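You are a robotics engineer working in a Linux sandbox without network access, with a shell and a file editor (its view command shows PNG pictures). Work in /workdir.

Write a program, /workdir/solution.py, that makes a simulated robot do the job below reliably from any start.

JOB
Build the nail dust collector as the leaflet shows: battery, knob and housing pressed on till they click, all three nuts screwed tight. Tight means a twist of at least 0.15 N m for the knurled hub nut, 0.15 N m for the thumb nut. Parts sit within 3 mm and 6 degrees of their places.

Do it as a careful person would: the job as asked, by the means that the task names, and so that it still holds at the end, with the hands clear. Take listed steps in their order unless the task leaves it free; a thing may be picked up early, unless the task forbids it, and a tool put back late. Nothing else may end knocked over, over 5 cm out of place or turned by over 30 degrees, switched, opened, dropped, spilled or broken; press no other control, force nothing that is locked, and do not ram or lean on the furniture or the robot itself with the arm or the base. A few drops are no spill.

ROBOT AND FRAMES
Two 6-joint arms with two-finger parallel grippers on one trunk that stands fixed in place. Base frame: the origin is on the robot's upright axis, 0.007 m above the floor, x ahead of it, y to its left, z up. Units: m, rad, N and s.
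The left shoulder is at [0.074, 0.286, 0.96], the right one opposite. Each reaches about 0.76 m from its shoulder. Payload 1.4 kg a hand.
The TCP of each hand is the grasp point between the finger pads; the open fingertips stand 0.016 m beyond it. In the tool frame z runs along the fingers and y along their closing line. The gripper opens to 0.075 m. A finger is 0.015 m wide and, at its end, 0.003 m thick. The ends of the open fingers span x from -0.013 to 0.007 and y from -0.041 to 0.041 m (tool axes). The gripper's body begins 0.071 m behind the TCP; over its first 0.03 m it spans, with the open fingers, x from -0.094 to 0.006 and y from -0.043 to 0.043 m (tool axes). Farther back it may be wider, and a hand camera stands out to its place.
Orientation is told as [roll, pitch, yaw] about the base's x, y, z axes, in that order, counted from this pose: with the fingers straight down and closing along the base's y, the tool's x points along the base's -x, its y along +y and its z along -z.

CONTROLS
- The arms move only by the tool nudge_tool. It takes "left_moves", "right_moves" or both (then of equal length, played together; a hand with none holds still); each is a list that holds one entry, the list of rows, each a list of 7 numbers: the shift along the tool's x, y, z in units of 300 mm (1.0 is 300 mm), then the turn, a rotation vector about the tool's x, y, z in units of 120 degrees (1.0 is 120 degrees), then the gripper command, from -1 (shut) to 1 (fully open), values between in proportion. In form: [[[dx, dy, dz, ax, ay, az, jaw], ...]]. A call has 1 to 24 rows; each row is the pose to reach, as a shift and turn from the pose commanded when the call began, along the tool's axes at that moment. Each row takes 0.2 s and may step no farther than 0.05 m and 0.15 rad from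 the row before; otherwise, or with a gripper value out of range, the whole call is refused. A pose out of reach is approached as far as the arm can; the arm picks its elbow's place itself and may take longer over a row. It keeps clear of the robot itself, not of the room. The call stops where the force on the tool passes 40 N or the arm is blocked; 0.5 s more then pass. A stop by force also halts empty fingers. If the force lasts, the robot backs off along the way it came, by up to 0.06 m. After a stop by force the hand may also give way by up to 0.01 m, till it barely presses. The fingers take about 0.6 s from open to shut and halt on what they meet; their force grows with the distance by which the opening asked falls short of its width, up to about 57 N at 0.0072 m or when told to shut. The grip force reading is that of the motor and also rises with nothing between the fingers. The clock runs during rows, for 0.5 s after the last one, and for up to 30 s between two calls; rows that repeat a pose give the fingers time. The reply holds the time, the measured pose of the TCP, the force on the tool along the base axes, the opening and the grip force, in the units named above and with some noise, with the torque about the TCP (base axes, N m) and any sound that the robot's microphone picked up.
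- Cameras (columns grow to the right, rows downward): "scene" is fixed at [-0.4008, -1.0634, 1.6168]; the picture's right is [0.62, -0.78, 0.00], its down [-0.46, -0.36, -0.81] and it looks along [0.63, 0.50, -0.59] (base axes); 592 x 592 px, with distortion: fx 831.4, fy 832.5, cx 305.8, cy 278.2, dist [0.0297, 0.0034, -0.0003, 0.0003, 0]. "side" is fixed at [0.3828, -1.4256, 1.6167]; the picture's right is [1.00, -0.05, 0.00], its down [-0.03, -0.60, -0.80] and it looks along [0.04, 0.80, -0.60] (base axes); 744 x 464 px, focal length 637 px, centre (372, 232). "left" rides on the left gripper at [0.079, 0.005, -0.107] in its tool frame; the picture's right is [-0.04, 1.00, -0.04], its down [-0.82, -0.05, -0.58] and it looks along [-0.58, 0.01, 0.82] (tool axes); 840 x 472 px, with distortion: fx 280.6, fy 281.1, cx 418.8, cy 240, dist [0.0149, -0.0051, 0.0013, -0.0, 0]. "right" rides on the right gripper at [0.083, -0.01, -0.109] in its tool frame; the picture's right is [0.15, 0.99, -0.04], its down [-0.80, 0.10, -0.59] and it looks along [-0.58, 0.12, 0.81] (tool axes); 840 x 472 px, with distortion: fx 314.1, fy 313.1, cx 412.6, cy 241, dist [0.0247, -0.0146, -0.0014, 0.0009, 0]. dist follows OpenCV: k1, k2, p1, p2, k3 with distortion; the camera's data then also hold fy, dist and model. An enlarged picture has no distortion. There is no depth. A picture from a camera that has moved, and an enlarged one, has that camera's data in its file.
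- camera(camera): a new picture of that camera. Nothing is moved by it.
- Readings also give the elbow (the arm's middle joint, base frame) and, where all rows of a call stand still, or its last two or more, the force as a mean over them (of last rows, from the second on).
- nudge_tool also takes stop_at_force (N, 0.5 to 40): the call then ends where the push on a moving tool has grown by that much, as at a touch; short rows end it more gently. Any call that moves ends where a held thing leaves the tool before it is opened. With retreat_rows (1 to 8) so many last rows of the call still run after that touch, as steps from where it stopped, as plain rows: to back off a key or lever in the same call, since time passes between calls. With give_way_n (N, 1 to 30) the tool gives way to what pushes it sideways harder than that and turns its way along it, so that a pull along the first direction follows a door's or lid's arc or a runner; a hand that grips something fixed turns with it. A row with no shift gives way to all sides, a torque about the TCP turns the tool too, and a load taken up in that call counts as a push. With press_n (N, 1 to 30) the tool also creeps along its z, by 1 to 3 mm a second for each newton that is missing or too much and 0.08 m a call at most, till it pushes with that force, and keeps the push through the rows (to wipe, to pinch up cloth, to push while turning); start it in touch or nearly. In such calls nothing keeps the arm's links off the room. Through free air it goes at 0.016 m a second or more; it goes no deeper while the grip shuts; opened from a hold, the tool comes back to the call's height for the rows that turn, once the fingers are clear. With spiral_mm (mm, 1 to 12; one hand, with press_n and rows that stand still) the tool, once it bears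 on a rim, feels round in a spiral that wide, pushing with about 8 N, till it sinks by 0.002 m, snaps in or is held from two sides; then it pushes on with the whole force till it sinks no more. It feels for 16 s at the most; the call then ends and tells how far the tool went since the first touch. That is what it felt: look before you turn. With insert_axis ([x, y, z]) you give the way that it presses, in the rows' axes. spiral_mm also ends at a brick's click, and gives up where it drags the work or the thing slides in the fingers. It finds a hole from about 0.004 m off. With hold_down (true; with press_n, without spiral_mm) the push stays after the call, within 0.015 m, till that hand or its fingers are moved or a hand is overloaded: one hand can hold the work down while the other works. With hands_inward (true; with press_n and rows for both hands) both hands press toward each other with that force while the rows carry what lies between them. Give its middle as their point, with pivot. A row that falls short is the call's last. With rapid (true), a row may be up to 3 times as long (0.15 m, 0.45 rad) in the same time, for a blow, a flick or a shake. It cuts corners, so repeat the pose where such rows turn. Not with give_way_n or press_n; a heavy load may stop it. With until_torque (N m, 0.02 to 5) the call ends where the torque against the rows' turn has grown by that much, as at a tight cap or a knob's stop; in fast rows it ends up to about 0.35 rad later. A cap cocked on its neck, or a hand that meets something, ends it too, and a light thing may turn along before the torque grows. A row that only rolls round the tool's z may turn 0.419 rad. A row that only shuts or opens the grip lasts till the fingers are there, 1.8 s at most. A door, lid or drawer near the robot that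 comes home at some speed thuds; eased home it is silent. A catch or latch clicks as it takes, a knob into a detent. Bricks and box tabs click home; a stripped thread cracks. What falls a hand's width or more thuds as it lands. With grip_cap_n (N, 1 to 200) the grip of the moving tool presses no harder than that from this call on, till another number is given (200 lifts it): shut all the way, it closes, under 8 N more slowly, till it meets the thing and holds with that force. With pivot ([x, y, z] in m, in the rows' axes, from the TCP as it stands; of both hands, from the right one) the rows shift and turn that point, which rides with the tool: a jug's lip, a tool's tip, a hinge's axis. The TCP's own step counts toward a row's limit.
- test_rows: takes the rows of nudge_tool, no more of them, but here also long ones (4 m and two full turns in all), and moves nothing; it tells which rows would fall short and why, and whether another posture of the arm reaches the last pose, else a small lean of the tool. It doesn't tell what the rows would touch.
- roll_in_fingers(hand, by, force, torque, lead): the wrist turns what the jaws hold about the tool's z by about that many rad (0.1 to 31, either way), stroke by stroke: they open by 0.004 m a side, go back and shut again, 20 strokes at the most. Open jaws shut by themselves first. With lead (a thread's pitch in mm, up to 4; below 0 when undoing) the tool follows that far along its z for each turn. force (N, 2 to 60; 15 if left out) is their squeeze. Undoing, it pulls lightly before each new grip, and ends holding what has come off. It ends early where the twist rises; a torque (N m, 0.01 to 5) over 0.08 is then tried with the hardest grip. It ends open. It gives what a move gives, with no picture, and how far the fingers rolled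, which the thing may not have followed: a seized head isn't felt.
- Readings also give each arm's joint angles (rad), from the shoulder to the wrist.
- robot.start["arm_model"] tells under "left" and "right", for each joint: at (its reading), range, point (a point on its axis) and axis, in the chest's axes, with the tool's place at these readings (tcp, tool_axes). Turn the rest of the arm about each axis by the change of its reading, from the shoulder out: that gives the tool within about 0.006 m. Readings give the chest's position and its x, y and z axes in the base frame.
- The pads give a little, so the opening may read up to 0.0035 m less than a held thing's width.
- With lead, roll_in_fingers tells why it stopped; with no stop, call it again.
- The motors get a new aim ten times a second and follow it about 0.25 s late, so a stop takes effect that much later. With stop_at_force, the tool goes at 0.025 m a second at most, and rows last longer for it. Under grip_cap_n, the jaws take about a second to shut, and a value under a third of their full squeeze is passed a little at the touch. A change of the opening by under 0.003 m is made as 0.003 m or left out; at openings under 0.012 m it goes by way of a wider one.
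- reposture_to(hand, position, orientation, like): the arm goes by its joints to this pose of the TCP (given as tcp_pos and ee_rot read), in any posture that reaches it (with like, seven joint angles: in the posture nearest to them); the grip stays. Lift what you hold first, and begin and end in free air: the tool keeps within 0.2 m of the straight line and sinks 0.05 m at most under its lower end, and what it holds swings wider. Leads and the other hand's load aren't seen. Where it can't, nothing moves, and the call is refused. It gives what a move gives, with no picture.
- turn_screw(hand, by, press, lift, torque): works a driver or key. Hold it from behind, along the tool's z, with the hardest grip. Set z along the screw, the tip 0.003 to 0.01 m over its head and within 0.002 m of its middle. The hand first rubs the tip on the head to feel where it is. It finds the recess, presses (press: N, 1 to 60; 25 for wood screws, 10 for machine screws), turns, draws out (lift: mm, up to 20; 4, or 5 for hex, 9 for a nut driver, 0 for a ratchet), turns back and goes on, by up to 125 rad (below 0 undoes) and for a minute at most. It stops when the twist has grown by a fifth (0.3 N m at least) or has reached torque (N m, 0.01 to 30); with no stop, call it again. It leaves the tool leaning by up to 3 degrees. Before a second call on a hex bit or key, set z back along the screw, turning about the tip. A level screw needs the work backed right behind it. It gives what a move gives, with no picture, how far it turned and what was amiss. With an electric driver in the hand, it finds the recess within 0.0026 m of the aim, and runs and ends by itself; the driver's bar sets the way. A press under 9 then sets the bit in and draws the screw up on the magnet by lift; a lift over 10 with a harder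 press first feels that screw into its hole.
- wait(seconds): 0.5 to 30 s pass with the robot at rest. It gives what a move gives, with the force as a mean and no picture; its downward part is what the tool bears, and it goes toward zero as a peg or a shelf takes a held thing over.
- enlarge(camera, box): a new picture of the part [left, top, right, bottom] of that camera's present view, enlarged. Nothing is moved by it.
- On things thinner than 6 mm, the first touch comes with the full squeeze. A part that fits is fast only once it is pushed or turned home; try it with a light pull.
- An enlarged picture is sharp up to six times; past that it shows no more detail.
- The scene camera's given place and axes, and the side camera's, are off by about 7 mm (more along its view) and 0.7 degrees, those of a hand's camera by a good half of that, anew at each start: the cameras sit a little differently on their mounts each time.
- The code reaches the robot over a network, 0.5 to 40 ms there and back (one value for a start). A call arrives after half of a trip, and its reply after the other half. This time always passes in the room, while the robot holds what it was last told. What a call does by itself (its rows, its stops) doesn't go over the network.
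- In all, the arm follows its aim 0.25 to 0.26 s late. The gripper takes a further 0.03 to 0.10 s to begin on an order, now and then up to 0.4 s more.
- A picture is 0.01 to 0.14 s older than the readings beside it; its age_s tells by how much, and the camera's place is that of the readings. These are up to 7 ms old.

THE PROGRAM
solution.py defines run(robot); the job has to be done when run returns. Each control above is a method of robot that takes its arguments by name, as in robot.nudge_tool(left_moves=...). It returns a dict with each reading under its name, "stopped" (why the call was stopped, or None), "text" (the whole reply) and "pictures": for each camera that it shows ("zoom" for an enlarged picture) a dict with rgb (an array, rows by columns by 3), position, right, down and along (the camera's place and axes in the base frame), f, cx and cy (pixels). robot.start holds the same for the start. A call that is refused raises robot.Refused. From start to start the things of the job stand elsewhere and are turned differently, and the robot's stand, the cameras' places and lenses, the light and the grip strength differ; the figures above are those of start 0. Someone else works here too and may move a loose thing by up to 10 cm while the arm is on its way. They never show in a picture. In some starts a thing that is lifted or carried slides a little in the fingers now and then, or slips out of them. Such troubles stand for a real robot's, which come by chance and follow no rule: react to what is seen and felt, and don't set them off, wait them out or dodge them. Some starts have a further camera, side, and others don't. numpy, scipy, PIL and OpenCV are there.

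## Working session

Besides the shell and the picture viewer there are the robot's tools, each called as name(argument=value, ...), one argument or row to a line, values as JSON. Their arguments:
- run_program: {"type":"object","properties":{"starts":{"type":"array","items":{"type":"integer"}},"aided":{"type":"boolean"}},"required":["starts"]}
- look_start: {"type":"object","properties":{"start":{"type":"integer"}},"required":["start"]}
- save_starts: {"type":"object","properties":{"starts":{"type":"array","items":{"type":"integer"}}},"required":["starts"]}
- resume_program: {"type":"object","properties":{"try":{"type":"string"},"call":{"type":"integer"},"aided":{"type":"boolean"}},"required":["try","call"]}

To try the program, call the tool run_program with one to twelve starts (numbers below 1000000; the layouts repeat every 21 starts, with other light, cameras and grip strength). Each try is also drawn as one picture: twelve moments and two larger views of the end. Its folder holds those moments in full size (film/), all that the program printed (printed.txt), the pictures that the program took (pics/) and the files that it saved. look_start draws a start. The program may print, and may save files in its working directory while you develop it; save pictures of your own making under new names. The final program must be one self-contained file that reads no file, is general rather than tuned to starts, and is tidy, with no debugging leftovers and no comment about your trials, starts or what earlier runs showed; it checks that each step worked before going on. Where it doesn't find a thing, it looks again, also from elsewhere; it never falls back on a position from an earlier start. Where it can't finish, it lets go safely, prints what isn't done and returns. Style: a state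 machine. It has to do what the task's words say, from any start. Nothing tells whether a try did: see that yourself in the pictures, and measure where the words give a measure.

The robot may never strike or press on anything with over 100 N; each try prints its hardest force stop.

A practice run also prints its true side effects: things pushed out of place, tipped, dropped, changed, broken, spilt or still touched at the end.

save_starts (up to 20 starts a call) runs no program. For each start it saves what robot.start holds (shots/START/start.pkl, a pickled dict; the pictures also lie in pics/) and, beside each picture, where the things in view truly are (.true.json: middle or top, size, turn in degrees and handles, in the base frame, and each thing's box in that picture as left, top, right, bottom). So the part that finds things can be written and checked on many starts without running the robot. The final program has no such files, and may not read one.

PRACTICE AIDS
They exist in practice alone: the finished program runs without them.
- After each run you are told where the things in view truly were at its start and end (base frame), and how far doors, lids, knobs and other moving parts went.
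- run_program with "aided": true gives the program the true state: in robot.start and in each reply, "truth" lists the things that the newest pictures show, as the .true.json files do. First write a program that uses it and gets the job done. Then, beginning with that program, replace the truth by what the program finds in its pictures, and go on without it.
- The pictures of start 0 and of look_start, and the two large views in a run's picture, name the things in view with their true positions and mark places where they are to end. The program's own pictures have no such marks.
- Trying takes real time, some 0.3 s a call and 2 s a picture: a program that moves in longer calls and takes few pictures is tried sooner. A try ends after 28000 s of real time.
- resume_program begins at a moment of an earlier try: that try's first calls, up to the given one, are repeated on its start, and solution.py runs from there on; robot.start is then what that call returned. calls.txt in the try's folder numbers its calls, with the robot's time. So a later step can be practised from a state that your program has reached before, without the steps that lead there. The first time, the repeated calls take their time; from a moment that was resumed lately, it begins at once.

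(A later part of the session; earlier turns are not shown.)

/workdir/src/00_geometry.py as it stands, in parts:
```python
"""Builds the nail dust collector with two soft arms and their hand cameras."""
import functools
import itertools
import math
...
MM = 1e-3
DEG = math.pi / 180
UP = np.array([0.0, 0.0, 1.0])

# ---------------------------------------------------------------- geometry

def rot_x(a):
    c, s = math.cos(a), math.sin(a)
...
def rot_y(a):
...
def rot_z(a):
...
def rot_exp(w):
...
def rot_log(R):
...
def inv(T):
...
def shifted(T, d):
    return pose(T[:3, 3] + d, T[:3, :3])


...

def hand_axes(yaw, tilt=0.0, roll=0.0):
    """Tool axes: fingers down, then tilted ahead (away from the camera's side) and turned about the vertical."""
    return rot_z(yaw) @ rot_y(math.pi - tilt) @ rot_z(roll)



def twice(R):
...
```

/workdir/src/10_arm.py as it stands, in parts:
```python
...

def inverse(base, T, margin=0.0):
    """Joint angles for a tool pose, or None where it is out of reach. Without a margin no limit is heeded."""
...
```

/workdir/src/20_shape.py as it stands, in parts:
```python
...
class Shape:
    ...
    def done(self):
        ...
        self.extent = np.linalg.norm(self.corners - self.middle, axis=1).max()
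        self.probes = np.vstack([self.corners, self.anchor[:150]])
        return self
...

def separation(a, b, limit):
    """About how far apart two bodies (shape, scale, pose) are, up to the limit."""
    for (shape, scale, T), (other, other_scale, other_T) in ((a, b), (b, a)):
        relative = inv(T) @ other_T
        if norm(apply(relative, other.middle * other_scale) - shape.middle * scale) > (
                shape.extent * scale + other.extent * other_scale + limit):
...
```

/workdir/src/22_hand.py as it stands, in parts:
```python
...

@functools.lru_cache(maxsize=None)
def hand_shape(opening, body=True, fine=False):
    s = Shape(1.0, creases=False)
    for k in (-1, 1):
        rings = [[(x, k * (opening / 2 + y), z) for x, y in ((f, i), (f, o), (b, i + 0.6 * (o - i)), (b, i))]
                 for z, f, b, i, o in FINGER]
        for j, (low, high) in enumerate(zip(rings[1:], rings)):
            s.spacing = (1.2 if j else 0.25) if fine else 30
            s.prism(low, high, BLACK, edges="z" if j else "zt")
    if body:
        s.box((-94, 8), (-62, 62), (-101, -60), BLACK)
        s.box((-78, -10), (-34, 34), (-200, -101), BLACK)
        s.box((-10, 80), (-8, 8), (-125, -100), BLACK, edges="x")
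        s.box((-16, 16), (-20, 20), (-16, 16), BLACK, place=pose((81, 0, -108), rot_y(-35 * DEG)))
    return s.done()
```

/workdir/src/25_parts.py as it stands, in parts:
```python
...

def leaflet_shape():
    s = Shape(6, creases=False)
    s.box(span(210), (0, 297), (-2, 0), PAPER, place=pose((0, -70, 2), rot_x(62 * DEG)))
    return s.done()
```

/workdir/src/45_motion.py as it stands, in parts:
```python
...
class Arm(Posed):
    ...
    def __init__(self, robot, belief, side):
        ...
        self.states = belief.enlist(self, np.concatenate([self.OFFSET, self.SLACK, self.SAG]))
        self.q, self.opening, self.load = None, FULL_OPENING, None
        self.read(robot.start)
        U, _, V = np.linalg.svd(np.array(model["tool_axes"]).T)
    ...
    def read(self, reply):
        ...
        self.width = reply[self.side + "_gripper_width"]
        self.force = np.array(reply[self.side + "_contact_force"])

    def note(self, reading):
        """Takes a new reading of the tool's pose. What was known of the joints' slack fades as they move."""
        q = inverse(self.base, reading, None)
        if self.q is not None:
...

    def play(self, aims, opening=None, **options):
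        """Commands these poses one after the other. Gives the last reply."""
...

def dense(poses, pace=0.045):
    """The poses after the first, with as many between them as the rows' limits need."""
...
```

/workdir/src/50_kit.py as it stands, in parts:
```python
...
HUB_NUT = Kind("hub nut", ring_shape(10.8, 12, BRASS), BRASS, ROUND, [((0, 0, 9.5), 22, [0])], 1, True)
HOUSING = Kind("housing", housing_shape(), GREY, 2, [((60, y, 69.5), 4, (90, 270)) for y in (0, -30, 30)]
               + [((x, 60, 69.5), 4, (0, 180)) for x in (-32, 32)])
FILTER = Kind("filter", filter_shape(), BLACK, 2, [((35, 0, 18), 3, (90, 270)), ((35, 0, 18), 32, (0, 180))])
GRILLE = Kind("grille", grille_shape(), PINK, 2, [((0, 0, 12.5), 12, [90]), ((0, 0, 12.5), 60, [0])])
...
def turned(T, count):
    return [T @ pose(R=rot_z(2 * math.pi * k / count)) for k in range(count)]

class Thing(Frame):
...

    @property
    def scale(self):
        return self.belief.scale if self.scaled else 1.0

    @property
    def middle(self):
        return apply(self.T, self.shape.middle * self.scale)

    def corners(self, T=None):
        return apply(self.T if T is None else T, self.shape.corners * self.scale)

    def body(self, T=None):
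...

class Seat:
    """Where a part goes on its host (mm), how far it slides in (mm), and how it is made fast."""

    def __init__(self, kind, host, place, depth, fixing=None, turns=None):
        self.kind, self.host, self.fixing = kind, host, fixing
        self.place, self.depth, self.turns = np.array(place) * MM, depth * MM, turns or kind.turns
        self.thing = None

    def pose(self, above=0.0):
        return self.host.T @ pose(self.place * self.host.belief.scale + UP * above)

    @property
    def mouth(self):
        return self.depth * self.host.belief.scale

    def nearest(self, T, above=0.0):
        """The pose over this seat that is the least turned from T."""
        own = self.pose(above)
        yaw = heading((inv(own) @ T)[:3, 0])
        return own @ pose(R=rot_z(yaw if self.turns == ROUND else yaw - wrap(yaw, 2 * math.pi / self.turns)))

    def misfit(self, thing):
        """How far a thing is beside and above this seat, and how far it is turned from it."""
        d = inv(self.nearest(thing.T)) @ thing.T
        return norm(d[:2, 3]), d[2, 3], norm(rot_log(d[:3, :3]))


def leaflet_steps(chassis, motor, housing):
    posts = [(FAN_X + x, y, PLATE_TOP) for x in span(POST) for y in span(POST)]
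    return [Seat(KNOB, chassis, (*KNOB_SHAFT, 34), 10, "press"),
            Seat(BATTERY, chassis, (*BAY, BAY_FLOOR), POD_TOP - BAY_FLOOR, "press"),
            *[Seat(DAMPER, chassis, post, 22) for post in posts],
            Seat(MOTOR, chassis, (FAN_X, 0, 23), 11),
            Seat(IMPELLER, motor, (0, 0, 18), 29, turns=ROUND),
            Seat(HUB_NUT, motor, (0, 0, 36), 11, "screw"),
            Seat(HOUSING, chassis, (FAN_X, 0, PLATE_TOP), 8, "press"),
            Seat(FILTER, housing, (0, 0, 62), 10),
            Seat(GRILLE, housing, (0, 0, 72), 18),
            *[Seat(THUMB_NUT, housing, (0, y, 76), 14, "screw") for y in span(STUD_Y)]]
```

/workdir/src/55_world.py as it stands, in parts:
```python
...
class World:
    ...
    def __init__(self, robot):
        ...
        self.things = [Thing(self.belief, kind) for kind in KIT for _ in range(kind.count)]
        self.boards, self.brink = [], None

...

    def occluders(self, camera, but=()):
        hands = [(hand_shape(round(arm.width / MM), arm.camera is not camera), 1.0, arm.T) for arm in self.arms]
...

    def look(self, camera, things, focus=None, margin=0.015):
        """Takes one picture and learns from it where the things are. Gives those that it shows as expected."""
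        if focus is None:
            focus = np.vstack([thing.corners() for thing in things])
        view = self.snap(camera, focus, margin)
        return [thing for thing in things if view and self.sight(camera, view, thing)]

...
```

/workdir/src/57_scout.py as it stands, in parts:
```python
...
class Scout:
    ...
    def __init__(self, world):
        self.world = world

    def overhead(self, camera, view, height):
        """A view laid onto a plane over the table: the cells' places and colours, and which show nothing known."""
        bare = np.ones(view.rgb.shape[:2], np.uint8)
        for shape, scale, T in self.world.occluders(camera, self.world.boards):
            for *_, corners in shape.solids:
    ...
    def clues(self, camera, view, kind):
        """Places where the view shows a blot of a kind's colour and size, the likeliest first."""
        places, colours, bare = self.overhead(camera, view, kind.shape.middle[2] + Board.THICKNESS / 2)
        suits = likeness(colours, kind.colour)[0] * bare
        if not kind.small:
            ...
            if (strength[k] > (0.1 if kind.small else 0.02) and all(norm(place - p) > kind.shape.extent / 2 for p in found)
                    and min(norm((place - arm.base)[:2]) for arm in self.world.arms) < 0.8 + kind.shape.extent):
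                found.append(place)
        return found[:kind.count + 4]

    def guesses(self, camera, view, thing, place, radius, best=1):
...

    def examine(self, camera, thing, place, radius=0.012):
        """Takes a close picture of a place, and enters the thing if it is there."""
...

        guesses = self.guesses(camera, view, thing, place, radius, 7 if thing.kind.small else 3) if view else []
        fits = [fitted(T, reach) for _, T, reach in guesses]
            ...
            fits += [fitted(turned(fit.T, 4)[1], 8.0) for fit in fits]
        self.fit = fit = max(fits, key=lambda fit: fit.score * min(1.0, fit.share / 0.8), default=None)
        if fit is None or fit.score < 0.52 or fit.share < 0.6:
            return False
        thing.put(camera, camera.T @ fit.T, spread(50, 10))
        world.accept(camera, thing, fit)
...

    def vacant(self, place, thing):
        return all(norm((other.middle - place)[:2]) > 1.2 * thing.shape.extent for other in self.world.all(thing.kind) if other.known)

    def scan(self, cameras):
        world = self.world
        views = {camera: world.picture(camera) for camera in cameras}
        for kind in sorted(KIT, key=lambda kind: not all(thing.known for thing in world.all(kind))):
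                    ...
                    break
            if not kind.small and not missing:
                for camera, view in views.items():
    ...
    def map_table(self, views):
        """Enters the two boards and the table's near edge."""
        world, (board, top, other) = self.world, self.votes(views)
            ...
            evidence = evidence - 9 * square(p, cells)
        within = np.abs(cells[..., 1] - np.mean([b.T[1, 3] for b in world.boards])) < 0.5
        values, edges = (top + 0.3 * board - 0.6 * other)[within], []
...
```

View /tmp/m.png

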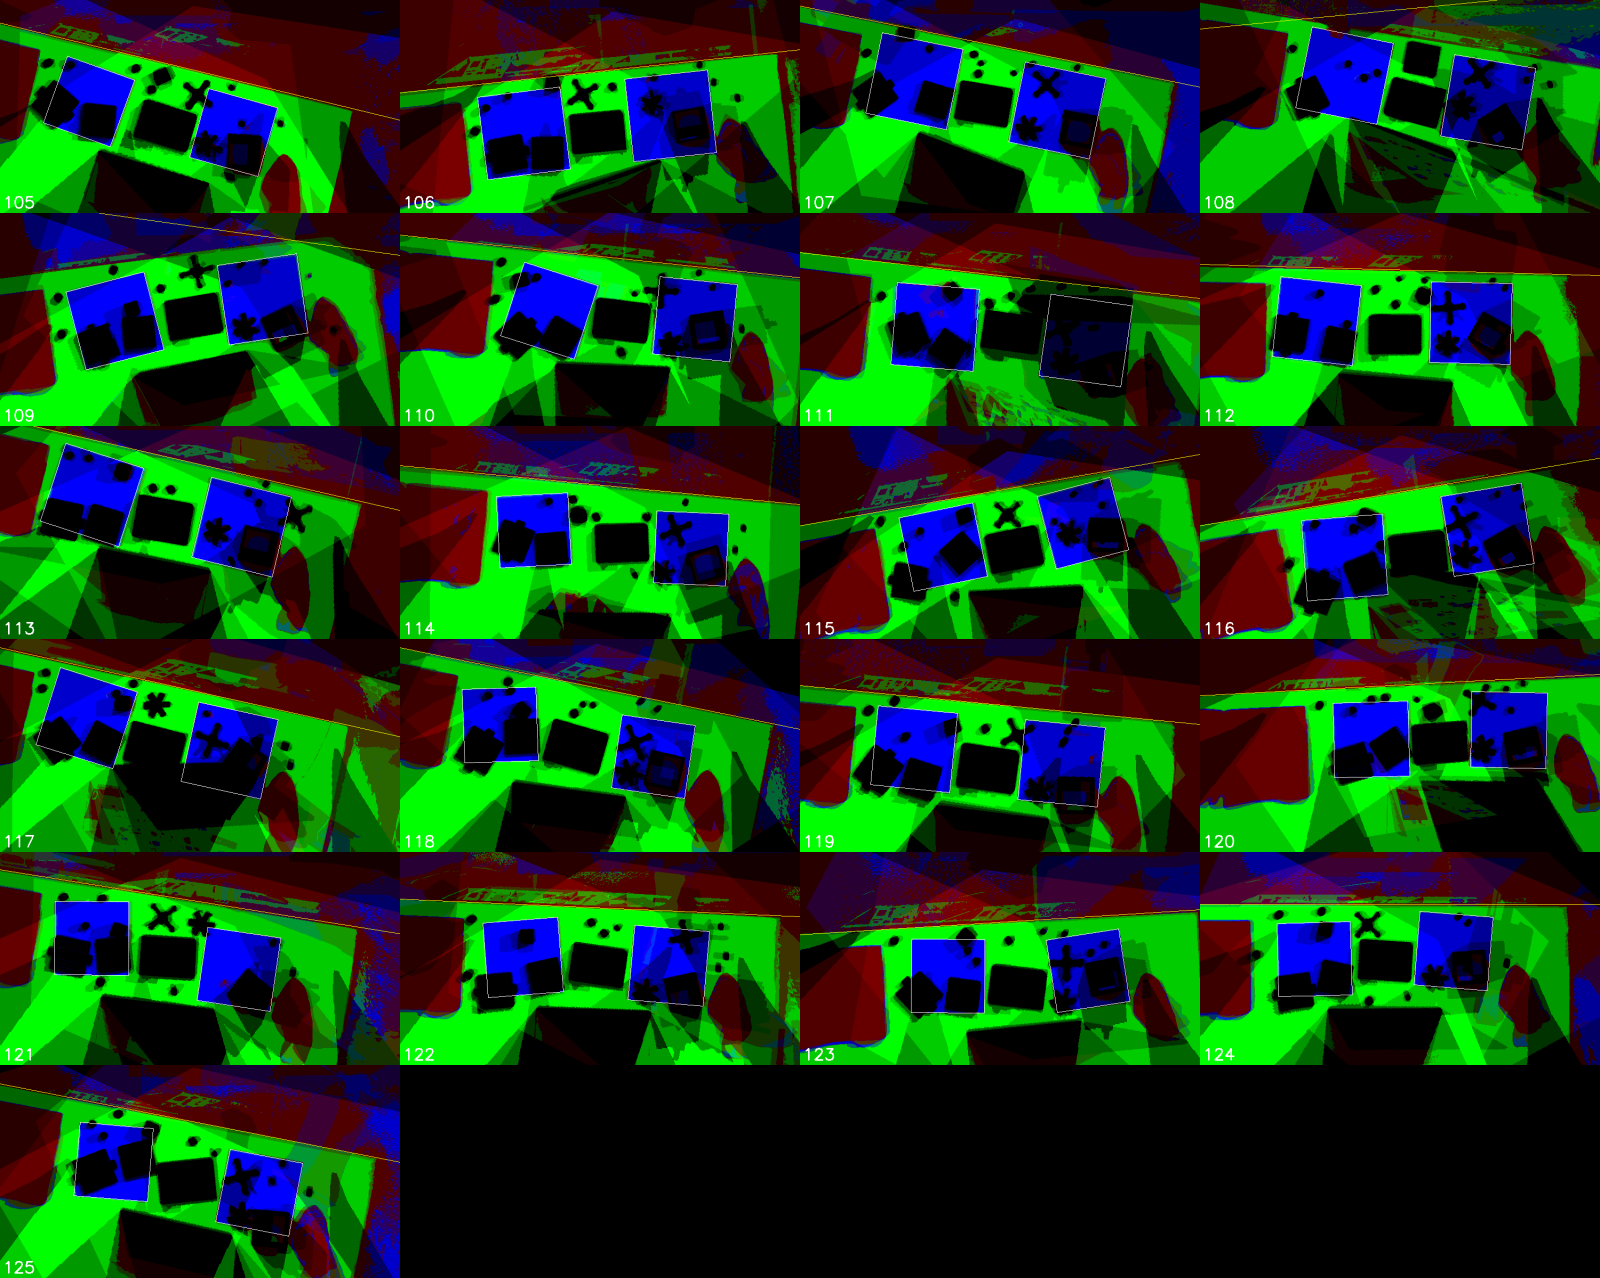

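```bash
cd /workdir && cp -r src src_v1 && cat > /tmp/e.py <<'EOF'
import sys; sys.path.insert(0,'tools')
from ed import *
sub('src/00_geometry.py','import functools\n','import collections\nimport enum\nimport functools\n')
sub('src/00_geometry.py','''def hand_axes(yaw, tilt=0.0, roll=0.0):''','''def hand_axes(yaw, tilt):''')
sub('src/00_geometry.py',''' @ rot_z(roll)


''','''

''')
sub('src/00_geometry.py','''    return pose(T[:3, 3] + d, T[:3, :3])
''','''    return T + pose(d) - np.eye(4)
''')
between('src/10_arm.py','def inverse',None,'''def inverse(base, T):
    """Joint angles for one tool pose or many. Out of reach the elbow comes out straight, which is past its limit."""
    R = T[..., :3, :3]
    x, y, height = np.moveaxis(T[..., :3, 3] - R @ WRIST_TO_TCP - base, -1, 0)
    swing = np.arctan2(y, x)
    c, s = np.cos(swing)[..., None], np.sin(swing)[..., None]
    ahead, aside = c * R[..., 0, :] + s * R[..., 1, :], c * R[..., 1, :] - s * R[..., 0, :]
    pitch = np.arctan2(ahead[..., 2], R[..., 2, 2]) % (2 * math.pi)
    r, z = np.hypot(x, y) - SHOULDER_OUT - WRIST_LINK * np.sin(pitch), height - WRIST_LINK * np.cos(pitch)
    bend = np.arccos(np.clip((r * r + z * z - UPPER_ARM ** 2 - FOREARM ** 2) / (2 * UPPER_ARM * FOREARM), -1, 1))
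    shoulder = np.arctan2(r, z) - np.arctan2(FOREARM * np.sin(bend), UPPER_ARM + FOREARM * np.cos(bend))
    elbow = bend + ELBOW_CRANK
    return np.stack([swing, shoulder, elbow, pitch - shoulder - elbow,
                     -np.arcsin(np.clip(aside[..., 2], -1, 1)), np.arctan2(aside[..., 0], aside[..., 1])], -1)


def leeway(q):
    return np.minimum(q - JOINT_LOW, JOINT_HIGH - q).min(-1)
''')
sub('src/10_arm.py','\n# ------','\n\n# ------')
between('src/22_hand.py','@functools',None,'''@functools.lru_cache(maxsize=None)
def hand_shape(opening, body=True, tips=True, fine=False):
    s = Shape(1.0, creases=False)
    for k in (-1, 1):
        rings = [[(x, k * (opening / 2 + y), z) for x, y in ((f, i), (f, o), (b, i + 0.6 * (o - i)), (b, i))]
                 for z, f, b, i, o in FINGER[0 if tips else 3:]]
        for j, (low, high) in enumerate(zip(rings[1:], rings)):
            s.spacing = (1.2 if j else 0.25) if fine else 12
            s.prism(low, high, BLACK, edges="z" if j else "zt")
    if body:
        s.spacing = 30
        s.box((-94, 8), (-62, 62), (-101, -60), BLACK)
        s.box((-78, -10), (-34, 34), (-200, -101), BLACK)
        s.box((-10, 80), (-8, 8), (-125, -100), BLACK, edges="x")
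        s.box((-16, 16), (-20, 20), (-16, 16), BLACK, place=pose((81, 0, -108), rot_y(-35 * DEG)))
    return s.done()
''')
sub('src/20_shape.py','self.anchor[:150]','self.anchor[:200]')
sub('src/20_shape.py','\n\n\n\ndef separation','\n\n\ndef separation')
sub('src/25_parts.py','\n\n\n\ndef leaflet','\n\n\ndef leaflet')
sub('src/25_parts.py','\n# ------','\n\n# ------')
sub('src/30_vision.py','\n# ------','\n\n# ------')

f='src/45_motion.py'
sub(f,'''        self.q, self.opening, self.load = None, FULL_OPENING, None
''','''        self.q, self.force, self.opening, self.load, self.clicked = None, np.zeros(3), FULL_OPENING, None, False
''')
between(f,'        self.force = np.array(reply','    def note','''        self.clicked |= any(sound in str(reply.get("heard")) for sound in ("snap", "click"))
        before, self.force = self.force, np.array(reply[self.side + "_contact_force"])
        self.doubt(max(0.0, norm(self.force - before) - 3) / 4)

    def doubt(self, times):
        """The joints may have given way by so many times their slack."""
        slack = self.states[6:12]
        self.belief.P[slack, slack] += (times * self.SLACK) ** 2

''')
sub(f,'inverse(self.base, reading, None)','inverse(self.base, reading)')
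between(f,'    def play(','def dense','''    def within_reach(self, T):
        q = inverse(self.base, T)
        return T if leeway(q) > 0 else forward(self.base, np.clip(q, JOINT_LOW, JOINT_HIGH))[0]

    def aims_for(self, postures):
        """The commands that lead the arm, which is now in free air, through these true joint angles."""
        lag = inverse(self.base, self.aim) - self.q
        return [forward(self.base, q + lag - self.fault_effect(q) @ self.faults)[0] for q in postures]

    def play(self, aims, opening=None, pace=0.045, **options):
        """Commands these poses one after the other, by pace (m) a row. Tells why it was stopped, if it was."""
        self.opening = self.opening if opening is None else min(opening, FULL_OPENING)
        aims = dense([self.aim] + [self.within_reach(aim) for aim in aims], pace)
        for first in range(0, len(aims), 18):
            steps = [inv(self.aim) @ aim for aim in aims[first:first + 18]]
            rows = [[*(S[:3, 3] / 0.3), *(rot_log(S[:3, :3]) / (120 * DEG)), 2 * self.opening / FULL_OPENING - 1]
                    for S in steps]
            reply = self.robot.nudge_tool(**{self.side + "_moves": [np.array(rows).tolist()]}, **options)
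            self.read(reply)
            self.aim = self.reading if reply["stopped"] else aims[first + len(steps) - 1]
            if reply["stopped"]:
                return reply["stopped"]
        return None

    def move(self, aims, opening=None, pace=0.045):
        stopped = self.play(aims, opening, pace)
        if stopped:
            raise Setback(f"the {self.side} arm was stopped: {stopped}")

    def rise(self, dz, pace=0.015):
        self.move([raised(self.aim, dz)], pace=pace)

    def go(self, T, gain=1.0, pace=0.01):
        """Moves the tool straight towards a true pose, and lets it come to rest."""
        self.move([nudged(self.aim, gap(T, self.T) * gain)] * 3, pace=pace)

    def jaws(self, opening):
        if self.play([self.aim] * (3 if opening else 1), opening):
            self.play([self.aim] * 2, opening)


''')

f='src/50_kit.py'
between(f,'HOUSING = Kind','FILTER = Kind','''HOUSING = Kind("housing", housing_shape(), GREY, 2, [((58, y, 50), 8, (90, 270)) for y in (0, -25, 25)]
               + [((x, 58, 50), 8, (0, 180)) for x in (-30, 30)])
''')
sub(f,'''    return [T @ pose(R=rot_z(2 * math.pi * k / count)) for k in range(count)]''','''    return np.array([T @ pose(R=rot_z(2 * math.pi * k / count)) for k in range(count)])''')
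sub(f,'''    def corners(self, T=None):''','''    @property
    def toppled(self):
        return self.kind.small and lean(self.T) > 45 * DEG

    @property
    def upper_side(self):
        """Which side is up while it is toppled, as a turn about its own axis."""
        yaw = heading(self.T[2])
        return rot_z(yaw if self.kind.turns == ROUND else yaw - wrap(yaw, math.pi / 2))

    def corners(self, T=None):''')
between(f,'class Seat',None,'''class Seat:
    """Where a part goes on its host (mm), how far it slides in (mm), and how it is made fast."""

    def __init__(self, kind, landmarks, place, depth, fixing=None, turns=None, yaw=0.0):
        self.kind, self.landmarks, self.host, self.fixing = kind, landmarks, landmarks[0], fixing
        self.place, self.depth, self.turns, self.yaw = np.array(place) * MM, depth * MM, turns or kind.turns, yaw
        self.thing, self.done = None, False

    def pose(self, above=0.0):
        return self.host.T @ pose(self.place * self.host.scale + UP * above, rot_z(self.yaw))

    @property
    def mouth(self):
        return self.depth * self.host.scale

    def nearest(self, T, above=0.0):
        """The pose over this seat that is the least turned from T."""
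        own = self.pose(above)
        yaw = heading((inv(own) @ T)[:3, 0])
        return own @ pose(R=rot_z(yaw if self.turns == ROUND else yaw - wrap(yaw, 2 * math.pi / self.turns)))

    def misfit(self, thing):
        """How far a thing is beside and above this seat, and how far it is turned from it."""
        d = inv(self.nearest(thing.T)) @ thing.T
        return norm(d[:2, 3]), d[2, 3], norm(rot_log(d[:3, :3]))


CLICK, RAM, THREAD = "pressed on till it clicks", "used crosswise to press the housing home", "screwed tight"


def leaflet_steps(chassis, motor, impeller, housing, grille):
    """The housing clicks only under a push on its middle, so the grille serves as a bar across its rim."""
    posts = [(FAN_X + x, y, PLATE_TOP) for x in span(POST) for y in span(POST)]
    return [Seat(KNOB, [chassis], (*KNOB_SHAFT, 34), 10, CLICK),
            Seat(BATTERY, [chassis], (*BAY, BAY_FLOOR), POD_TOP - BAY_FLOOR, CLICK),
            *[Seat(DAMPER, [chassis], post, 22) for post in posts],
            Seat(MOTOR, [chassis], (FAN_X, 0, 23), 11),
            Seat(IMPELLER, [motor, chassis], (0, 0, 18), 29, turns=ROUND),
            Seat(HUB_NUT, [motor, impeller], (0, 0, 36), 11, THREAD),
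            Seat(HOUSING, [chassis], (FAN_X, 0, PLATE_TOP), 8),
            Seat(GRILLE, [housing], (0, 0, 72), 18, RAM, yaw=90 * DEG),
            Seat(FILTER, [housing], (0, 0, 62), 10),
            Seat(GRILLE, [housing], (0, 0, 72), 18),
            *[Seat(THUMB_NUT, [housing, grille], (0, y, 76), 14, THREAD) for y in span(STUD_Y)]]
''')

f='src/55_world.py'
between(f,'        self.boards, self.brink','    def occluders','''        self.chassis, self.boards = self.all(CHASSIS)[0], []

    def all(self, kind):
        return [thing for thing in self.things if thing.kind is kind]

    def loose(self):
        """The parts that lie about."""
        return [thing for thing in self.things if thing.known and not thing.seat and thing.kind not in (CHASSIS, LEAFLET)]

    def bodies(self, but=()):
        """What stands on the table."""
        return [thing.body() for thing in self.things + self.boards if thing.known and thing not in but]

    def cast(self, eye, points, but=()):
        """Where rays from the eye first meet a known thing on their way to the points."""
        share = np.ones(len(points))
        for shape, scale, T in self.bodies(but):
            share = np.minimum(share, shape.hits(apply(inv(T), eye) / scale, apply(inv(T), points) / scale).min(0))
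        return eye + (points - eye) * share[:, None]

    def ground(self, points, but=()):
        """The heights of what lies under the points."""
        points = points * (1, 1, 0) + UP * self.table.T[2, 3]
        return self.cast(points.mean(0) + 20 * UP, points, but)[:, 2]

    def rest(self, thing):
        """Takes it that a thing lies on what is under it."""
        if thing.kind.flip is not None and thing.T[2, 2] < 0:
            thing.local = thing.local @ pose(thing.kind.flip[:3, 3] * thing.scale, thing.kind.flip[:3, :3])
        thing.attach(self.table)
        T, corners = thing.local, thing.corners()
        around = np.vstack([thing.middle, corners + unit((corners - thing.middle) * (1, 1, 0)) * 8 * MM])
        under = self.ground(around, [thing]) if self.boards else self.table.T[2, 3] + np.array([0, Board.THICKNESS])
        uneven = np.ptp(under) / MM
        level = pose(T[:3, 3] + UP * (np.median(under) - corners[:, 2].min()), rot_exp(np.cross(T[:3, 2], UP)) @ T[:3, :3])
        sway = 1e3 if lean(T) > 12 * DEG else 0.3 + uneven / 4
        thing.pin(level, spread((1e4, 1e4, 1 + 0.6 * uneven), (sway, sway, 1e3)))

''')
sub(f,'''    def look(self, camera, things, focus=None, margin=0.015):
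        """Takes one picture and learns from it where the things are. Gives those that it shows as expected."""
        if focus is None:
            focus = np.vstack([thing.corners() for thing in things])
        view = self.snap(camera, focus, margin)
''','''    def look(self, camera, things, margin=0.02):
        """Takes a picture of the first thing and learns from it where they all are. Gives those that it shows."""
        view = self.snap(camera, things[0].corners(), margin)
''')

f='src/57_scout.py'
sub(f,'''        self.world = world

    def overhead(self, camera, view, height):
        """A view laid onto a plane over the table: the cells' places and colours, and which show nothing known."""
        bare = np.ones(view.rgb.shape[:2], np.uint8)
        for shape, scale, T in self.world.occluders(camera, self.world.boards):''','''        self.world, self.mistaken = world, []

    def overhead(self, camera, view, height, unmasked=()):
        """A view laid onto a plane over the table: the cells' places and colours, and which show nothing known."""
        bare = np.ones(view.rgb.shape[:2], np.uint8)
        for shape, scale, T in self.world.occluders(camera, [*self.world.boards, *unmasked]):''')
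sub(f,'''        places, colours, bare = self.overhead(camera, view, kind.shape.middle[2] + Board.THICKNESS / 2)
''','''        world, height = self.world, kind.shape.middle[2] + Board.THICKNESS / 2
        perches = [thing for thing in world.things if world.boards and thing.scaled and kind.colour not in thing.shape.materials]
        places, colours, bare = self.overhead(camera, view, height, perches)
''')
sub(f,'''for arm in self.world.arms) < 0.8 + kind.shape.extent):
                found.append(place)
        return found[:kind.count + 4]
''','''for arm in world.arms) < 0.8 + kind.shape.extent):
                found.append(place)
        eye, lift = camera.T[:3, 3], UP * kind.shape.middle[2]
        others = [thing for thing in world.things + world.boards if thing not in perches]
        return [world.cast(eye - lift, place[None] - lift, others)[0] + lift for place in found[:kind.count + 4]]
''')
between(f,'        self.fit = fit = max(fits','        thing.put(camera','''        self.fit = fit = max(fits, key=merit, default=None)
        if fit is None or fit.score < (0.52 if thing.scaled else 0.8) or fit.share < least_share:
            return False
''')
sub(f,'''    def examine(self, camera, thing, place, radius=0.012):''','''    def examine(self, camera, thing, place, radius=0.012, least_share=0.6):''')
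sub(f,'''        guesses = self.guesses(camera, view, thing, place, radius, 7''','''        def merit(fit):
            upright = abs((camera.T @ fit.T)[2, 2]) > math.cos(12 * DEG)
            return fit.score * min(1.0, fit.share / 0.8) + 0.05 * upright

        guesses = self.guesses(camera, view, thing, place, radius, 7''')
between(f,'    def vacant','    def scan','''    def vacant(self, place, thing):
        taken = [other.middle for other in self.world.all(thing.kind) if other.known]
        taken += [middle for kind, middle in self.mistaken if kind is thing.kind]
        return all(norm((middle - place)[:2]) > 0.015 for middle in taken)

''')
sub(f,'''            if not kind.small and not missing:''','''            if not kind.small and kind is not LEAFLET and not missing and not world.boards:''')
sub(f,'''"""Enters the two boards and the table's near edge."""''','''"""Enters the two boards."""''')
between(f,'        within = np.abs',None,'')
EOF
python /tmp/e.py
cat > src/60_plan.py <<'EOF'


# ---------------------------------------------------------------- choosing grips, places and paths

PICK_GAP, RELEASE_GAP = 16 * MM, 9 * MM
TILTS = np.array([0, 7, -7, 14, -14, 21, -21, 28, -28, 35, -35, 41, -41, 46, 50]) * DEG
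TIPS = np.array([(x, 0, z) for z, *ends, _, _ in FINGER[:2] for x in ends]) * MM - PINCH
RELAY_COST = 3.0

# A thing is taken with the hand at that pose and brought to the goal, which lies in the seat if one is named.
Move = collections.namedtuple("Move", "cost arm thing hand width goal seat", defaults=[None] * 6)
NO_MOVE = Move(math.inf)


def hold(point, yaw, tilt):
    """The hand's pose for a grip. However it is tilted, the fingertips reach equally far down."""
    R = hand_axes(yaw, tilt)
    return pose(point - UP * (np.min(TIPS @ R[2]) + TIPS[0, 2]) - R @ PINCH, R)


def upright_holds(thing):
    """Poses of the hand in a thing's frame, each with the width between the fingers."""
    return [(hold(point * thing.scale, yaw, tilt), width * thing.scale)
            for point, width, yaw in thing.kind.grips for tilt in TILTS]


def toppled_holds(thing):
    corners, hinge = thing.corners(), thing.T[:3, :3] @ thing.upper_side[:, 1]
    point = np.array([*thing.middle[:2], max(thing.middle[2], corners[:, 2].min() + 8 * MM)])
    widths = [np.ptp(corners @ axis) for axis in (hinge, unit(np.cross(hinge, UP)))]
    return [(inv(thing.T) @ hold(point, heading(hinge) + (k + 1) * math.pi / 2, tilt), widths[k % 2])
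            for k in range(4) for tilt in TILTS]


def strain(arm, T, rise=0.04):
    """How awkward tool poses are for an arm; infinite where it cannot get there and rise from there."""
    T = T.copy()
    T[..., :2, 3] += unit(T[..., :2, 3] - arm.base[:2]) * 4 * MM
    low, high = (inverse(arm.base, raised(T, dz)) - arm.faults[:6] for dz in (0.0, rise))
    spare = np.minimum(leeway(low), leeway(high))
    tilt = np.arccos(np.clip(-T[..., 2, :3] @ rot_y(7 * DEG)[:, 2], -1, 1))
    cost = ((tilt / (25 * DEG)) ** 2 + (T[..., 2, 1] / 0.25) ** 2 + 0.15 * low[..., 5] ** 2
            + ramp(-high[..., 2], -1.0, -0.4) ** 2 + 2 * ramp(-spare, -0.2, 0.0) ** 2)
    return np.where(spare > 0.02, cost, math.inf)


def distance_from(arm, points):
    return np.linalg.norm(points[..., :2] - arm.base[:2], axis=-1)


def joint_line(arm, a, b):
    poses = [forward(arm.base, q)[0] for q in np.linspace(a, b, 7)]
    steps = [gap(A, B) for A, B in zip(poses, poses[1:])]
    count = int(6 * max(max(norm(d[:3]) / 0.042, norm(d[3:]) / 0.135) for d in steps)) + 1
    return list(np.linspace(a, b, count + 1)[1:])


def lifted(arm, q, height):
    """A posture like q with the tool at least so high."""
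    T = forward(arm.base, q)[0]
    if height <= T[2, 3]:
        return q
    straight = inverse(arm.base, raised(T, height - T[2, 3]))
    if leeway(straight) > 0.02:
        return straight
    for _ in range(3):
        p = forward(arm.base, q)[0][:3, 3]
        q = q - np.eye(6)[1] * (height - p[2]) / distance_from(arm, p)
    return q


class Planner:
    CELL, ORIGIN, CELLS = 5 * MM, np.array([0.1, -0.9]), (160, 300)

    def __init__(self, world):
        self.world = world
        self.reserved = []

    def clearance(self, body, bodies, limit):
        shape, scale, T = body
        limit = min(limit, apply(T, shape.corners * scale)[:, 2].min() - self.world.table.T[2, 3])
        for other in bodies:
            limit = separation(body, other, limit)
        return limit

    def crowding(self, T, opening, held, bodies):
        """How tight it is for a hand at T that opens so wide round the held body."""
        opening = round(min(opening, FULL_OPENING) / MM)
        tips = self.clearance((hand_shape(opening), 1.0, raised(T, 5 * MM)), bodies + [held], 4 * MM) / MM
        if tips < 2:
            return math.inf
        rest = self.clearance((hand_shape(opening, tips=False), 1.0, T), bodies, 14 * MM) / MM
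        return math.inf if rest < 3 else ((4 - tips) / 1.5) ** 2 + ((14 - rest) / 6) ** 2

    def cheapest(self, arm, thing, goals, onward, seat=None, ghosts=(), bound=math.inf):
        """The best move of a thing to one of the goals, which have these onward costs."""
        if arm.load:
            holds, sources = [(inv(thing.local), arm.width)], thing.T[None]
        elif thing.toppled:
            holds, sources = toppled_holds(thing), thing.T[None]
        else:
            holds, sources = upright_holds(thing), turned(thing.T, thing.kind.turns)
        weight, rise = (self.care(seat), seat.mouth + 0.02) if seat else (0.5, 0.04)
        foot, bodies = thing.corners(goals[0])[:, 2].min(), self.world.bodies([thing]) + list(ghosts)
        take, put = np.zeros((len(holds), len(sources))), np.full((len(holds), len(goals)), math.inf)
        for h, (G, width) in enumerate(holds):
            if not arm.load:
                take[h] = strain(arm, sources @ G) + 0.1 * np.linalg.norm(sources @ G - arm.T, axis=(1, 2))
            lowest = apply(goals[0] @ G, hand_shape(round(width / MM)).corners)[:, 2].min()
            if take[h].min() + np.min(onward) < bound and lowest > foot - 3 * MM:
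                put[h] = weight * strain(arm, goals @ G, rise) + onward
        checked = {(0, 0, PICK_GAP)} if arm.load else set()
        while len(checked) < 600:
            h = np.argmin(take.min(1) + put.min(1))
            (G, width), s, g = holds[h], take[h].argmin(), put[h].argmin()
            if take[h, s] + put[h, g] >= bound:
                break
            for costs, k, X, spare in ((take, s, sources[s], PICK_GAP), (put, g, goals[g], RELEASE_GAP)):
                if (h, k, spare) not in checked:
                    checked.add((h, k, spare))
                    costs[h, k] += self.crowding(X @ G, width + spare, thing.body(X), bodies)
                    break
            else:
                return Move(take[h, s] + put[h, g], arm, thing, sources[s] @ G, width, goals[g], seat)
        return NO_MOVE

    @staticmethod
    def care(seat):
        """How much an awkward hand counts at a seat. Under a push it bends the wrist."""
        return 4.0 if seat.fixing in (CLICK, RAM) else 2.0

    def spots(self, thing, attitudes, obstacles):
        """Poses on a grid over the table, for each attitude, and a cost for the lack of flat room round each."""
        world, free = self.world, np.zeros(self.CELLS, np.uint8)

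        def hull(points, origin=self.ORIGIN):
            return cv2.convexHull(np.rint((points[:, :2] - origin) / self.CELL).astype(np.int32))

        boards = [apply(board.T, board.shape.corners) for board in world.boards]
        cv2.fillConvexPoly(free, hull(np.vstack(boards)), 1)
        cv2.polylines(free, [hull(board) for board in boards], True, 0)
        for shape, scale, T in obstacles:
            corners = apply(T, shape.corners * scale)
            taller = np.clip(corners[:, 2].max() - world.table.T[2, 3] - thing.shape.high[2], 0, 0.09)
            cv2.fillConvexPoly(free, hull(corners), 0)
            cv2.polylines(free, [hull(corners)], True, 0, round((0.02 + taller) / self.CELL))
        room = cv2.distanceTransform(free, cv2.DIST_L2, 3) * self.CELL
        cells = 3 * np.argwhere(room[::3, ::3] > 0)[:, ::-1]
        places = np.column_stack([self.ORIGIN + cells * self.CELL, np.zeros(len(cells))])
        places[:, 2] = world.ground(places, world.things)
        half = int(thing.shape.extent / self.CELL) + 1
        poses, rooms = [], []
        for R in attitudes:
            T = pose(-R @ thing.shape.middle * thing.scale, R)
            corners, footprint = thing.corners(T), np.zeros((2 * half + 1,) * 2, np.uint8)
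            cv2.fillConvexPoly(footprint, hull(corners, -half * self.CELL), 1)
            rooms.append(cv2.erode(room, footprint)[cells[:, 1], cells[:, 0]])
            poses.append(np.tile(raised(T, 3 * MM - corners[:, 2].min()), (len(cells), 1, 1)))
            poses[-1][:, :3, 3] += places
        poses, rooms = np.array(poses), np.array(rooms) / MM
        way = np.linalg.norm(places - thing.middle, axis=-1)
        return poses, np.where(rooms > 6, (np.maximum(0, 25 - rooms) / 10) ** 2 + 2 * way, math.inf)

    def finishing_holds(self, thing, seat):
        """The best few ways to hold a thing in its seat: cost, arm and hold."""
        goals, bodies, found = turned(seat.pose(), seat.turns), self.world.bodies([thing]), {}
        holds = upright_holds(thing)
        costs = np.array([[strain(arm, goals @ G, seat.mouth + 0.02) for G, _ in holds] for arm in self.world.arms])
        for a, h, g in np.argwhere(np.isfinite(costs))[np.argsort(costs[np.isfinite(costs)])][:200]:
            if (a, h) not in found and len(found) < 8:
                G, width = holds[h]
                tight = self.crowding(goals[g] @ G, width + RELEASE_GAP, thing.body(goals[g]), bodies)
                if tight < math.inf:
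                    found[a, h] = (self.care(seat) * costs[a, h, g] + tight, self.world.arms[a], G)
        return list(found.values())

    def relay(self, thing, seat, best=NO_MOVE):
        """The best move to a free spot from where the thing gets to its seat well, unless the given one is better."""
        world = self.world
        finishes = self.finishing_holds(thing, seat) if seat else []
        finishes = finishes or [(0.0, self.fitter(), G) for G, _ in upright_holds(thing)[1::len(TILTS)]]
        least = RELAY_COST + min(cost for cost, _, _ in finishes)
        askew = (25 if thing.kind.turns == ROUND else 10) * DEG
        for tilt, extra in [(0.0, 0.0), (askew, 1.0), (math.pi / 2, 4 * RELAY_COST)][:3 if thing.toppled else 1]:
            if least + extra >= best.cost:
                break
            side = thing.upper_side.T if thing.toppled else np.eye(3)
            yaws = [rot_z(2 * math.pi * k / ROUND) for k in range(ROUND)]
            goals, costs = self.spots(thing, [R @ rot_y(-tilt) @ side for R in yaws],
                                      world.bodies([thing, *world.boards]) + self.reserved)
            standing = goals @ pose(R=side.T @ rot_y(tilt) @ side)
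            onward = np.min([cost + strain(arm, standing @ G) for cost, arm, G in finishes], 0)
            onward = np.tile(onward.reshape(thing.kind.turns, -1, goals.shape[1]).min(0), (thing.kind.turns, 1))
            goals, costs = goals.reshape(-1, 4, 4), (costs + onward + RELAY_COST + extra).ravel()
            for arm in self.free_arms(thing):
                reach = distance_from(arm, goals[:, :3, 3])
                handy = np.argsort(costs + (np.maximum(0, reach - 0.45) / 0.1) ** 2)[:1500]
                awkward = (tilt > askew) * ((reach[handy] - 0.38) / 0.05) ** 2
                move = self.cheapest(arm, thing, goals[handy], costs[handy] + awkward, bound=best.cost)
                best = move if move.arm else best
        return best

    def free_arms(self, thing):
        return [arm for arm in self.world.arms if arm.load is thing] or sorted(
            self.world.arms, key=lambda arm: distance_from(arm, thing.middle))

    def fitter(self):
        """The arm that is nearer to the chassis."""
        return min(self.world.arms, key=lambda arm: distance_from(arm, self.world.chassis.middle))

    def bring(self, thing, seat):
        """The next move of a thing on the way to its seat."""
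        best = NO_MOVE
        for arm in () if thing.toppled else self.free_arms(thing):
            move = self.cheapest(arm, thing, turned(seat.pose(), seat.turns), 0.0, seat, bound=best.cost)
            best = move if move.arm else best
        return self.relay(thing, seat, best)

    def berth(self):
        """A place for the chassis where an arm can work on it better, or None if it is well where it is."""
        world, chassis = self.world, self.world.chassis

        def remoteness(T):
            reach = distance_from(self.fitter(), (T @ (FAN_X * MM, 0, 0, 1))[..., :3])
            return (np.maximum(0, np.abs(reach - 0.41) - 0.03) / 0.035) ** 2

        attitudes = [rot_z(heading(chassis.T[:3, 0]) + turn * DEG) for turn in (0, -10, 10)]
        poses, costs = self.spots(chassis, attitudes, [])
        poses, costs = poses.reshape(-1, 4, 4), (costs + remoteness(poses) + RELAY_COST + [[0], [0.2], [0.2]]).ravel()
        for thing in world.loose():
            local = np.abs(np.einsum("nij,ni->nj", poses[:, :2, :2], thing.middle[:2] - poses[:, :2, 3]))
            outside = np.linalg.norm(np.maximum(0, local - chassis.shape.high[:2] * chassis.scale), axis=1)
            costs += (outside < thing.shape.extent + 0.02) * (0.3 if thing.toppled else 1.0 if thing.kind.small else 2.0)
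        return poses[costs.argmin()] if costs.min() < remoteness(chassis.T) else None

    def in_the_way(self, but):
        """The loose things that lie where room is reserved, or could not be taken once that room is filled."""
        def hemmed_in(thing):
            goals = raised(turned(thing.T, 1 if thing.toppled else thing.kind.turns), 0.01)
            return not any(self.cheapest(arm, thing, goals, 0.0, ghosts=self.reserved, bound=8).arm for arm in self.world.arms)

        gaps = [(min(separation(thing.body(), ghost, 0.15) for ghost in self.reserved), thing)
                for thing in self.world.loose() if thing.kind is not but]
        return [thing for room, thing in gaps if room < 0.02 or (room < 0.15 and but is HOUSING and hemmed_in(thing))]

    def stroke(self, seat):
        """The longest turn that an arm can give a nut in one grip: the arm, and the hand's poses in the nut's frame."""
        arm, nut, best = self.fitter(), seat.thing, []
        (point, width, _), bodies = nut.kind.grips[0], self.world.bodies([nut])
        ahead = heading(seat.pose()[:3, :3].T @ (nut.middle - arm.base))
        for tilt in TILTS[TILTS >= 0]:
            run, longest = [], best
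            for yaw in ahead + np.arange(2.0, -2.0, -0.135):
                G = hold(point * nut.scale, yaw, tilt)
                T = seat.pose() @ G
                fits = strain(arm, T) < math.inf and self.crowding(T, width + 0.012, nut.body(seat.pose()), bodies) < 2
                run = run + [G] if fits else []
                longest = max(longest, run, key=len)
            best = longest if len(longest) > 1.1 * len(best) else best
        if len(best) < 4:
            raise Setback(f"no arm can turn the {nut.name}")
        return arm, np.array(best)

    def path(self, arm, T, opening):
        """Postures that lead to a tool pose over whatever is in the way, no higher than needed."""
        ends, bodies = [arm.true_q, inverse(arm.base, T)], self.world.bodies([arm.load])

        def room(H):
            limit = self.clearance((hand_shape(round(opening / MM)), 1.0, H), bodies, 0.02)
            return self.clearance(arm.load.body(H @ arm.load.local), bodies, limit) if arm.load else limit

        needed = [min(0.008, room(arm.T) - 4 * MM), 0.016, min(0.008, room(T) - 4 * MM)]
        for height in min(arm.T[2, 3], T[2, 3]) + np.arange(0, 0.32, 0.015):
            stops = [ends[0], *(lifted(arm, q, height) for q in ends), ends[1]]
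            legs = [[] if a is b else joint_line(arm, a, b) for a, b in zip(stops, stops[1:])]
            if all(room(H) >= least for first, leg, least in zip(stops, legs, needed)
                   for H in dense([forward(arm.base, q)[0] for q in [first] + leg], 0.02)):
                return sum(legs, [])
        raise Setback(f"the {arm.side} arm has no clear path")
EOF
sed -i 's/np.array(\[0.1, -0.9\]), (160, 300)/np.array([0.1, -0.9]), (300, 160)/' src/60_plan.py
grep -h "CALL" runs/01[12]*/my.txt | sed 's/^\[[^]]*\]//' | sed 's/[0-9.]\+/#/g' | sort | uniq -c | sort -rn | cut -c1-260 | head -20; grep -h "turn \|shut \|stroke" runs/011_start*/my.txt | cut -c1-230 | tail -22
```

```text
      3     CALL nudge_tool {} | stopped in row # (right hand): the held thing left the tool; the commanded pose is now the measured one {}
      3     CALL nudge_tool {} | stopped in row # (right hand): the force on the tool passed its limit at # N (the readings are from after the stop); the commanded pose is now the measured one {}
      3     CALL nudge_tool {} | None {'heard': 'snap'}
      2     CALL nudge_tool {} | None {'right hand out of reach, approached as far as the arm can': "row # (row #: the arm can't take that pose from this posture; short by # m and # rad)"}
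      2     CALL nudge_tool {'stop_at_force': #} | stopped in row # (right hand): the force on the tool changed by as much as was asked; the commanded pose now lies on the row's line, as far along as the tool got {}
      1     CALL nudge_tool {} | stopped in row # (left hand): the force on the tool passed its limit at # N (the readings are from after the stop); the commanded pose is now the measured one {}
      1     CALL nudge_tool {} | None {'right hand out of reach, approached as far as the arm can': 'row # (row #: joint # at its end (# is at the shoulder); short by # m and # rad)'}
[385 p164 362s]   turn -229 F [1.6 0.  5.8] M [-0.16, -0.22, 0.09] lag [  0.1  -1.1  -3.1 -11.9   4.2 -12.1] (-127.0, [0.516, -0.225, 0.801], 0) (-107.0, [0.508, -0.253, 0.755]) 0.02
[394 p167 373s] shut 0.02 [ 1.1 -0.4  2.5] [0.03, 0.01, -0.03]
[397 p168 380s]   turn -229 F [3.1 0.1 4.8] M [-0.15, 0.1, 0.01] lag [ -0.6  -1.2  -3.6 -12.9   6.7  -9.8] (8.0, [0.516, -0.225, 0.801], 0) (-107.0, [0.508, -0.253, 0.755]) 0.02
[406 p171 391s] shut 0.02 [-2.1 -0.5  1.3] [0.05, -0.08, 0.03]
[408 p172 393s]   turn -38 F [-4.1 -0.7 -0.2] M [0.07, -0.08, 0.06] lag [ 0.   0.8 -1.8  1.2 -4.6 -3.4] (-28.0, [0.517, -0.225, 0.801], 0) (-107.0, [0.508, -0.253, 0.755]) 0.02
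[410 p173 394s]   turn -76 F [-5.3 -0.9  1.1] M [0.06, -0.15, 0.04] lag [ 0.5  1.  -1.5 -0.3 -8.3 -5.2] (-65.0, [0.517, -0.225, 0.801], 0) (-107.0, [0.508, -0.253, 0.755]) 0.02
[412 p174 396s]   turn -115 F [-5.6 -1.3  1.8] M [0.11, 0.08, 0.05] lag [ 1.   0.9 -1.6 -4.  -1.9 -4.4] (-103.0, [0.517, -0.225, 0.8], 0) (-107.0, [0.508, -0.253, 0.755]) 0.02
[414 p175 398s]   turn -153 F [-3.  -0.8  2. ] M [0.1, -0.19, 0.04] lag [ 0.6  0.1 -2.1 -5.5 -8.1 -9.5] (-141.0, [0.517, -0.225, 0.8], 0) (-107.0, [0.508, -0.253, 0.755]) 0.02
[416 p176 399s]   turn -191 F [-1.3  0.4  0.5] M [0.13, 0.0, 0.05] lag [ 1.1 -0.2 -2.4 -5.3 -0.8 -8.1] (-179.0, [0.516, -0.225, 0.8], 0) (-107.0, [0.508, -0.253, 0.755]) 0.02
[418 p177 401s]   turn -229 F [0.7 0.2 3.4] M [-0.07, -0.24, 0.05] lag [  0.5  -1.1  -2.3  -7.2   0.7 -10.2] (143.0, [0.516, -0.225, 0.8], 0) (-107.0, [0.508, -0.253, 0.755]) 0.02
[427 p180 412s] shut 0.02 [-0.6  0.1 -0.1] [-0.01, -0.02, 0.01]
[429 p181 414s]   turn -38 F [-2.9 -1.3  1.3] M [0.08, -0.09, 0.04] lag [ 0.2  0.2 -2.4  2.4 -4.2 -2.6] (108.0, [0.516, -0.225, 0.8], 0) (-107.0, [0.508, -0.253, 0.755]) 0.02
[431 p182 415s]   turn -76 F [1.  0.6 3.7] M [0.04, 0.25, 0.04] lag [ 0.6  0.8 -2.3 -3.3 -0.5 -8.2] (70.0, [0.516, -0.225, 0.8], 0) (-107.0, [0.508, -0.253, 0.755]) 0.02
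[433 p183 416s]   turn -115 F [-4.5 -0.8  1.8] M [0.05, -0.12, 0.01] lag [ 0.7  0.6 -2.2 -4.3 -3.1 -9.9] (32.0, [0.516, -0.225, 0.8], 0) (-107.0, [0.508, -0.253, 0.755]) 0.02
[435 p184 418s]   turn -153 F [-1.2  0.   2.2] M [-0.02, -0.13, 0.08] lag [ 0.9  0.8 -2.8 -8.9 -7.1 -4.6] (-6.0, [0.516, -0.225, 0.8], 0) (-107.0, [0.508, -0.253, 0.755]) 0.02
[437 p185 420s]   turn -191 F [ 2.4 -0.7  5.9] M [0.01, -0.01, 0.07] lag [  0.7  -0.6  -2.8 -10.1  -2.2  -9.4] (-44.0, [0.516, -0.225, 0.8], 0) (-107.0, [0.508, -0.253, 0.755]) 0.02
[439 p186 421s]   turn -229 F [-0.9 -0.7  6.1] M [-0.04, -0.28, 0.05] lag [  0.3  -0.7  -3.1 -11.   -3.4 -12.3] (-82.0, [0.516, -0.225, 0.8], 0) (-107.0, [0.508, -0.253, 0.755]) 0.02
[448 p189 433s] shut 0.02 [-1.  -1.1  0.7] [-0.05, -0.04, -0.05]
[450 p190 434s]   turn -38 F [-5.3 -1.7  0.8] M [0.02, -0.03, 0.05] lag [ 0.3  1.2 -0.1 -1.5 -2.9 -4.9] (-118.0, [0.516, -0.225, 0.799], 0) (-107.0, [0.508, -0.253, 0.755]) 0.02
[452 p191 436s]   turn -76 F [-5.8 -1.7 -0.9] M [-0.04, -0.04, 0.06] lag [ 0.8  1.1 -0.  -4.1 -5.2 -6.7] (-156.0, [0.516, -0.225, 0.799], 0) (-107.0, [0.508, -0.253, 0.755]) 0.02
[454 p192 437s]   turn -115 F [6.2 1.4 3.2] M [0.12, 0.07, 0.1] lag [  0.3   0.8  -1.1  -3.1  -3.1 -13.1] (167.0, [0.516, -0.225, 0.799], 0) (-107.0, [0.508, -0.253, 0.755]) 0.02
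[456 p193 439s]   turn -153 F [6.3 2.  2.6] M [-0.18, 0.06, 0.65] lag [  1.8   1.   -1.  -11.5   4.3 -58.1] (144.0, [0.516, -0.225, 0.799], 0) (-107.0, [0.508, -0.253, 0.755]) 0.0207
```

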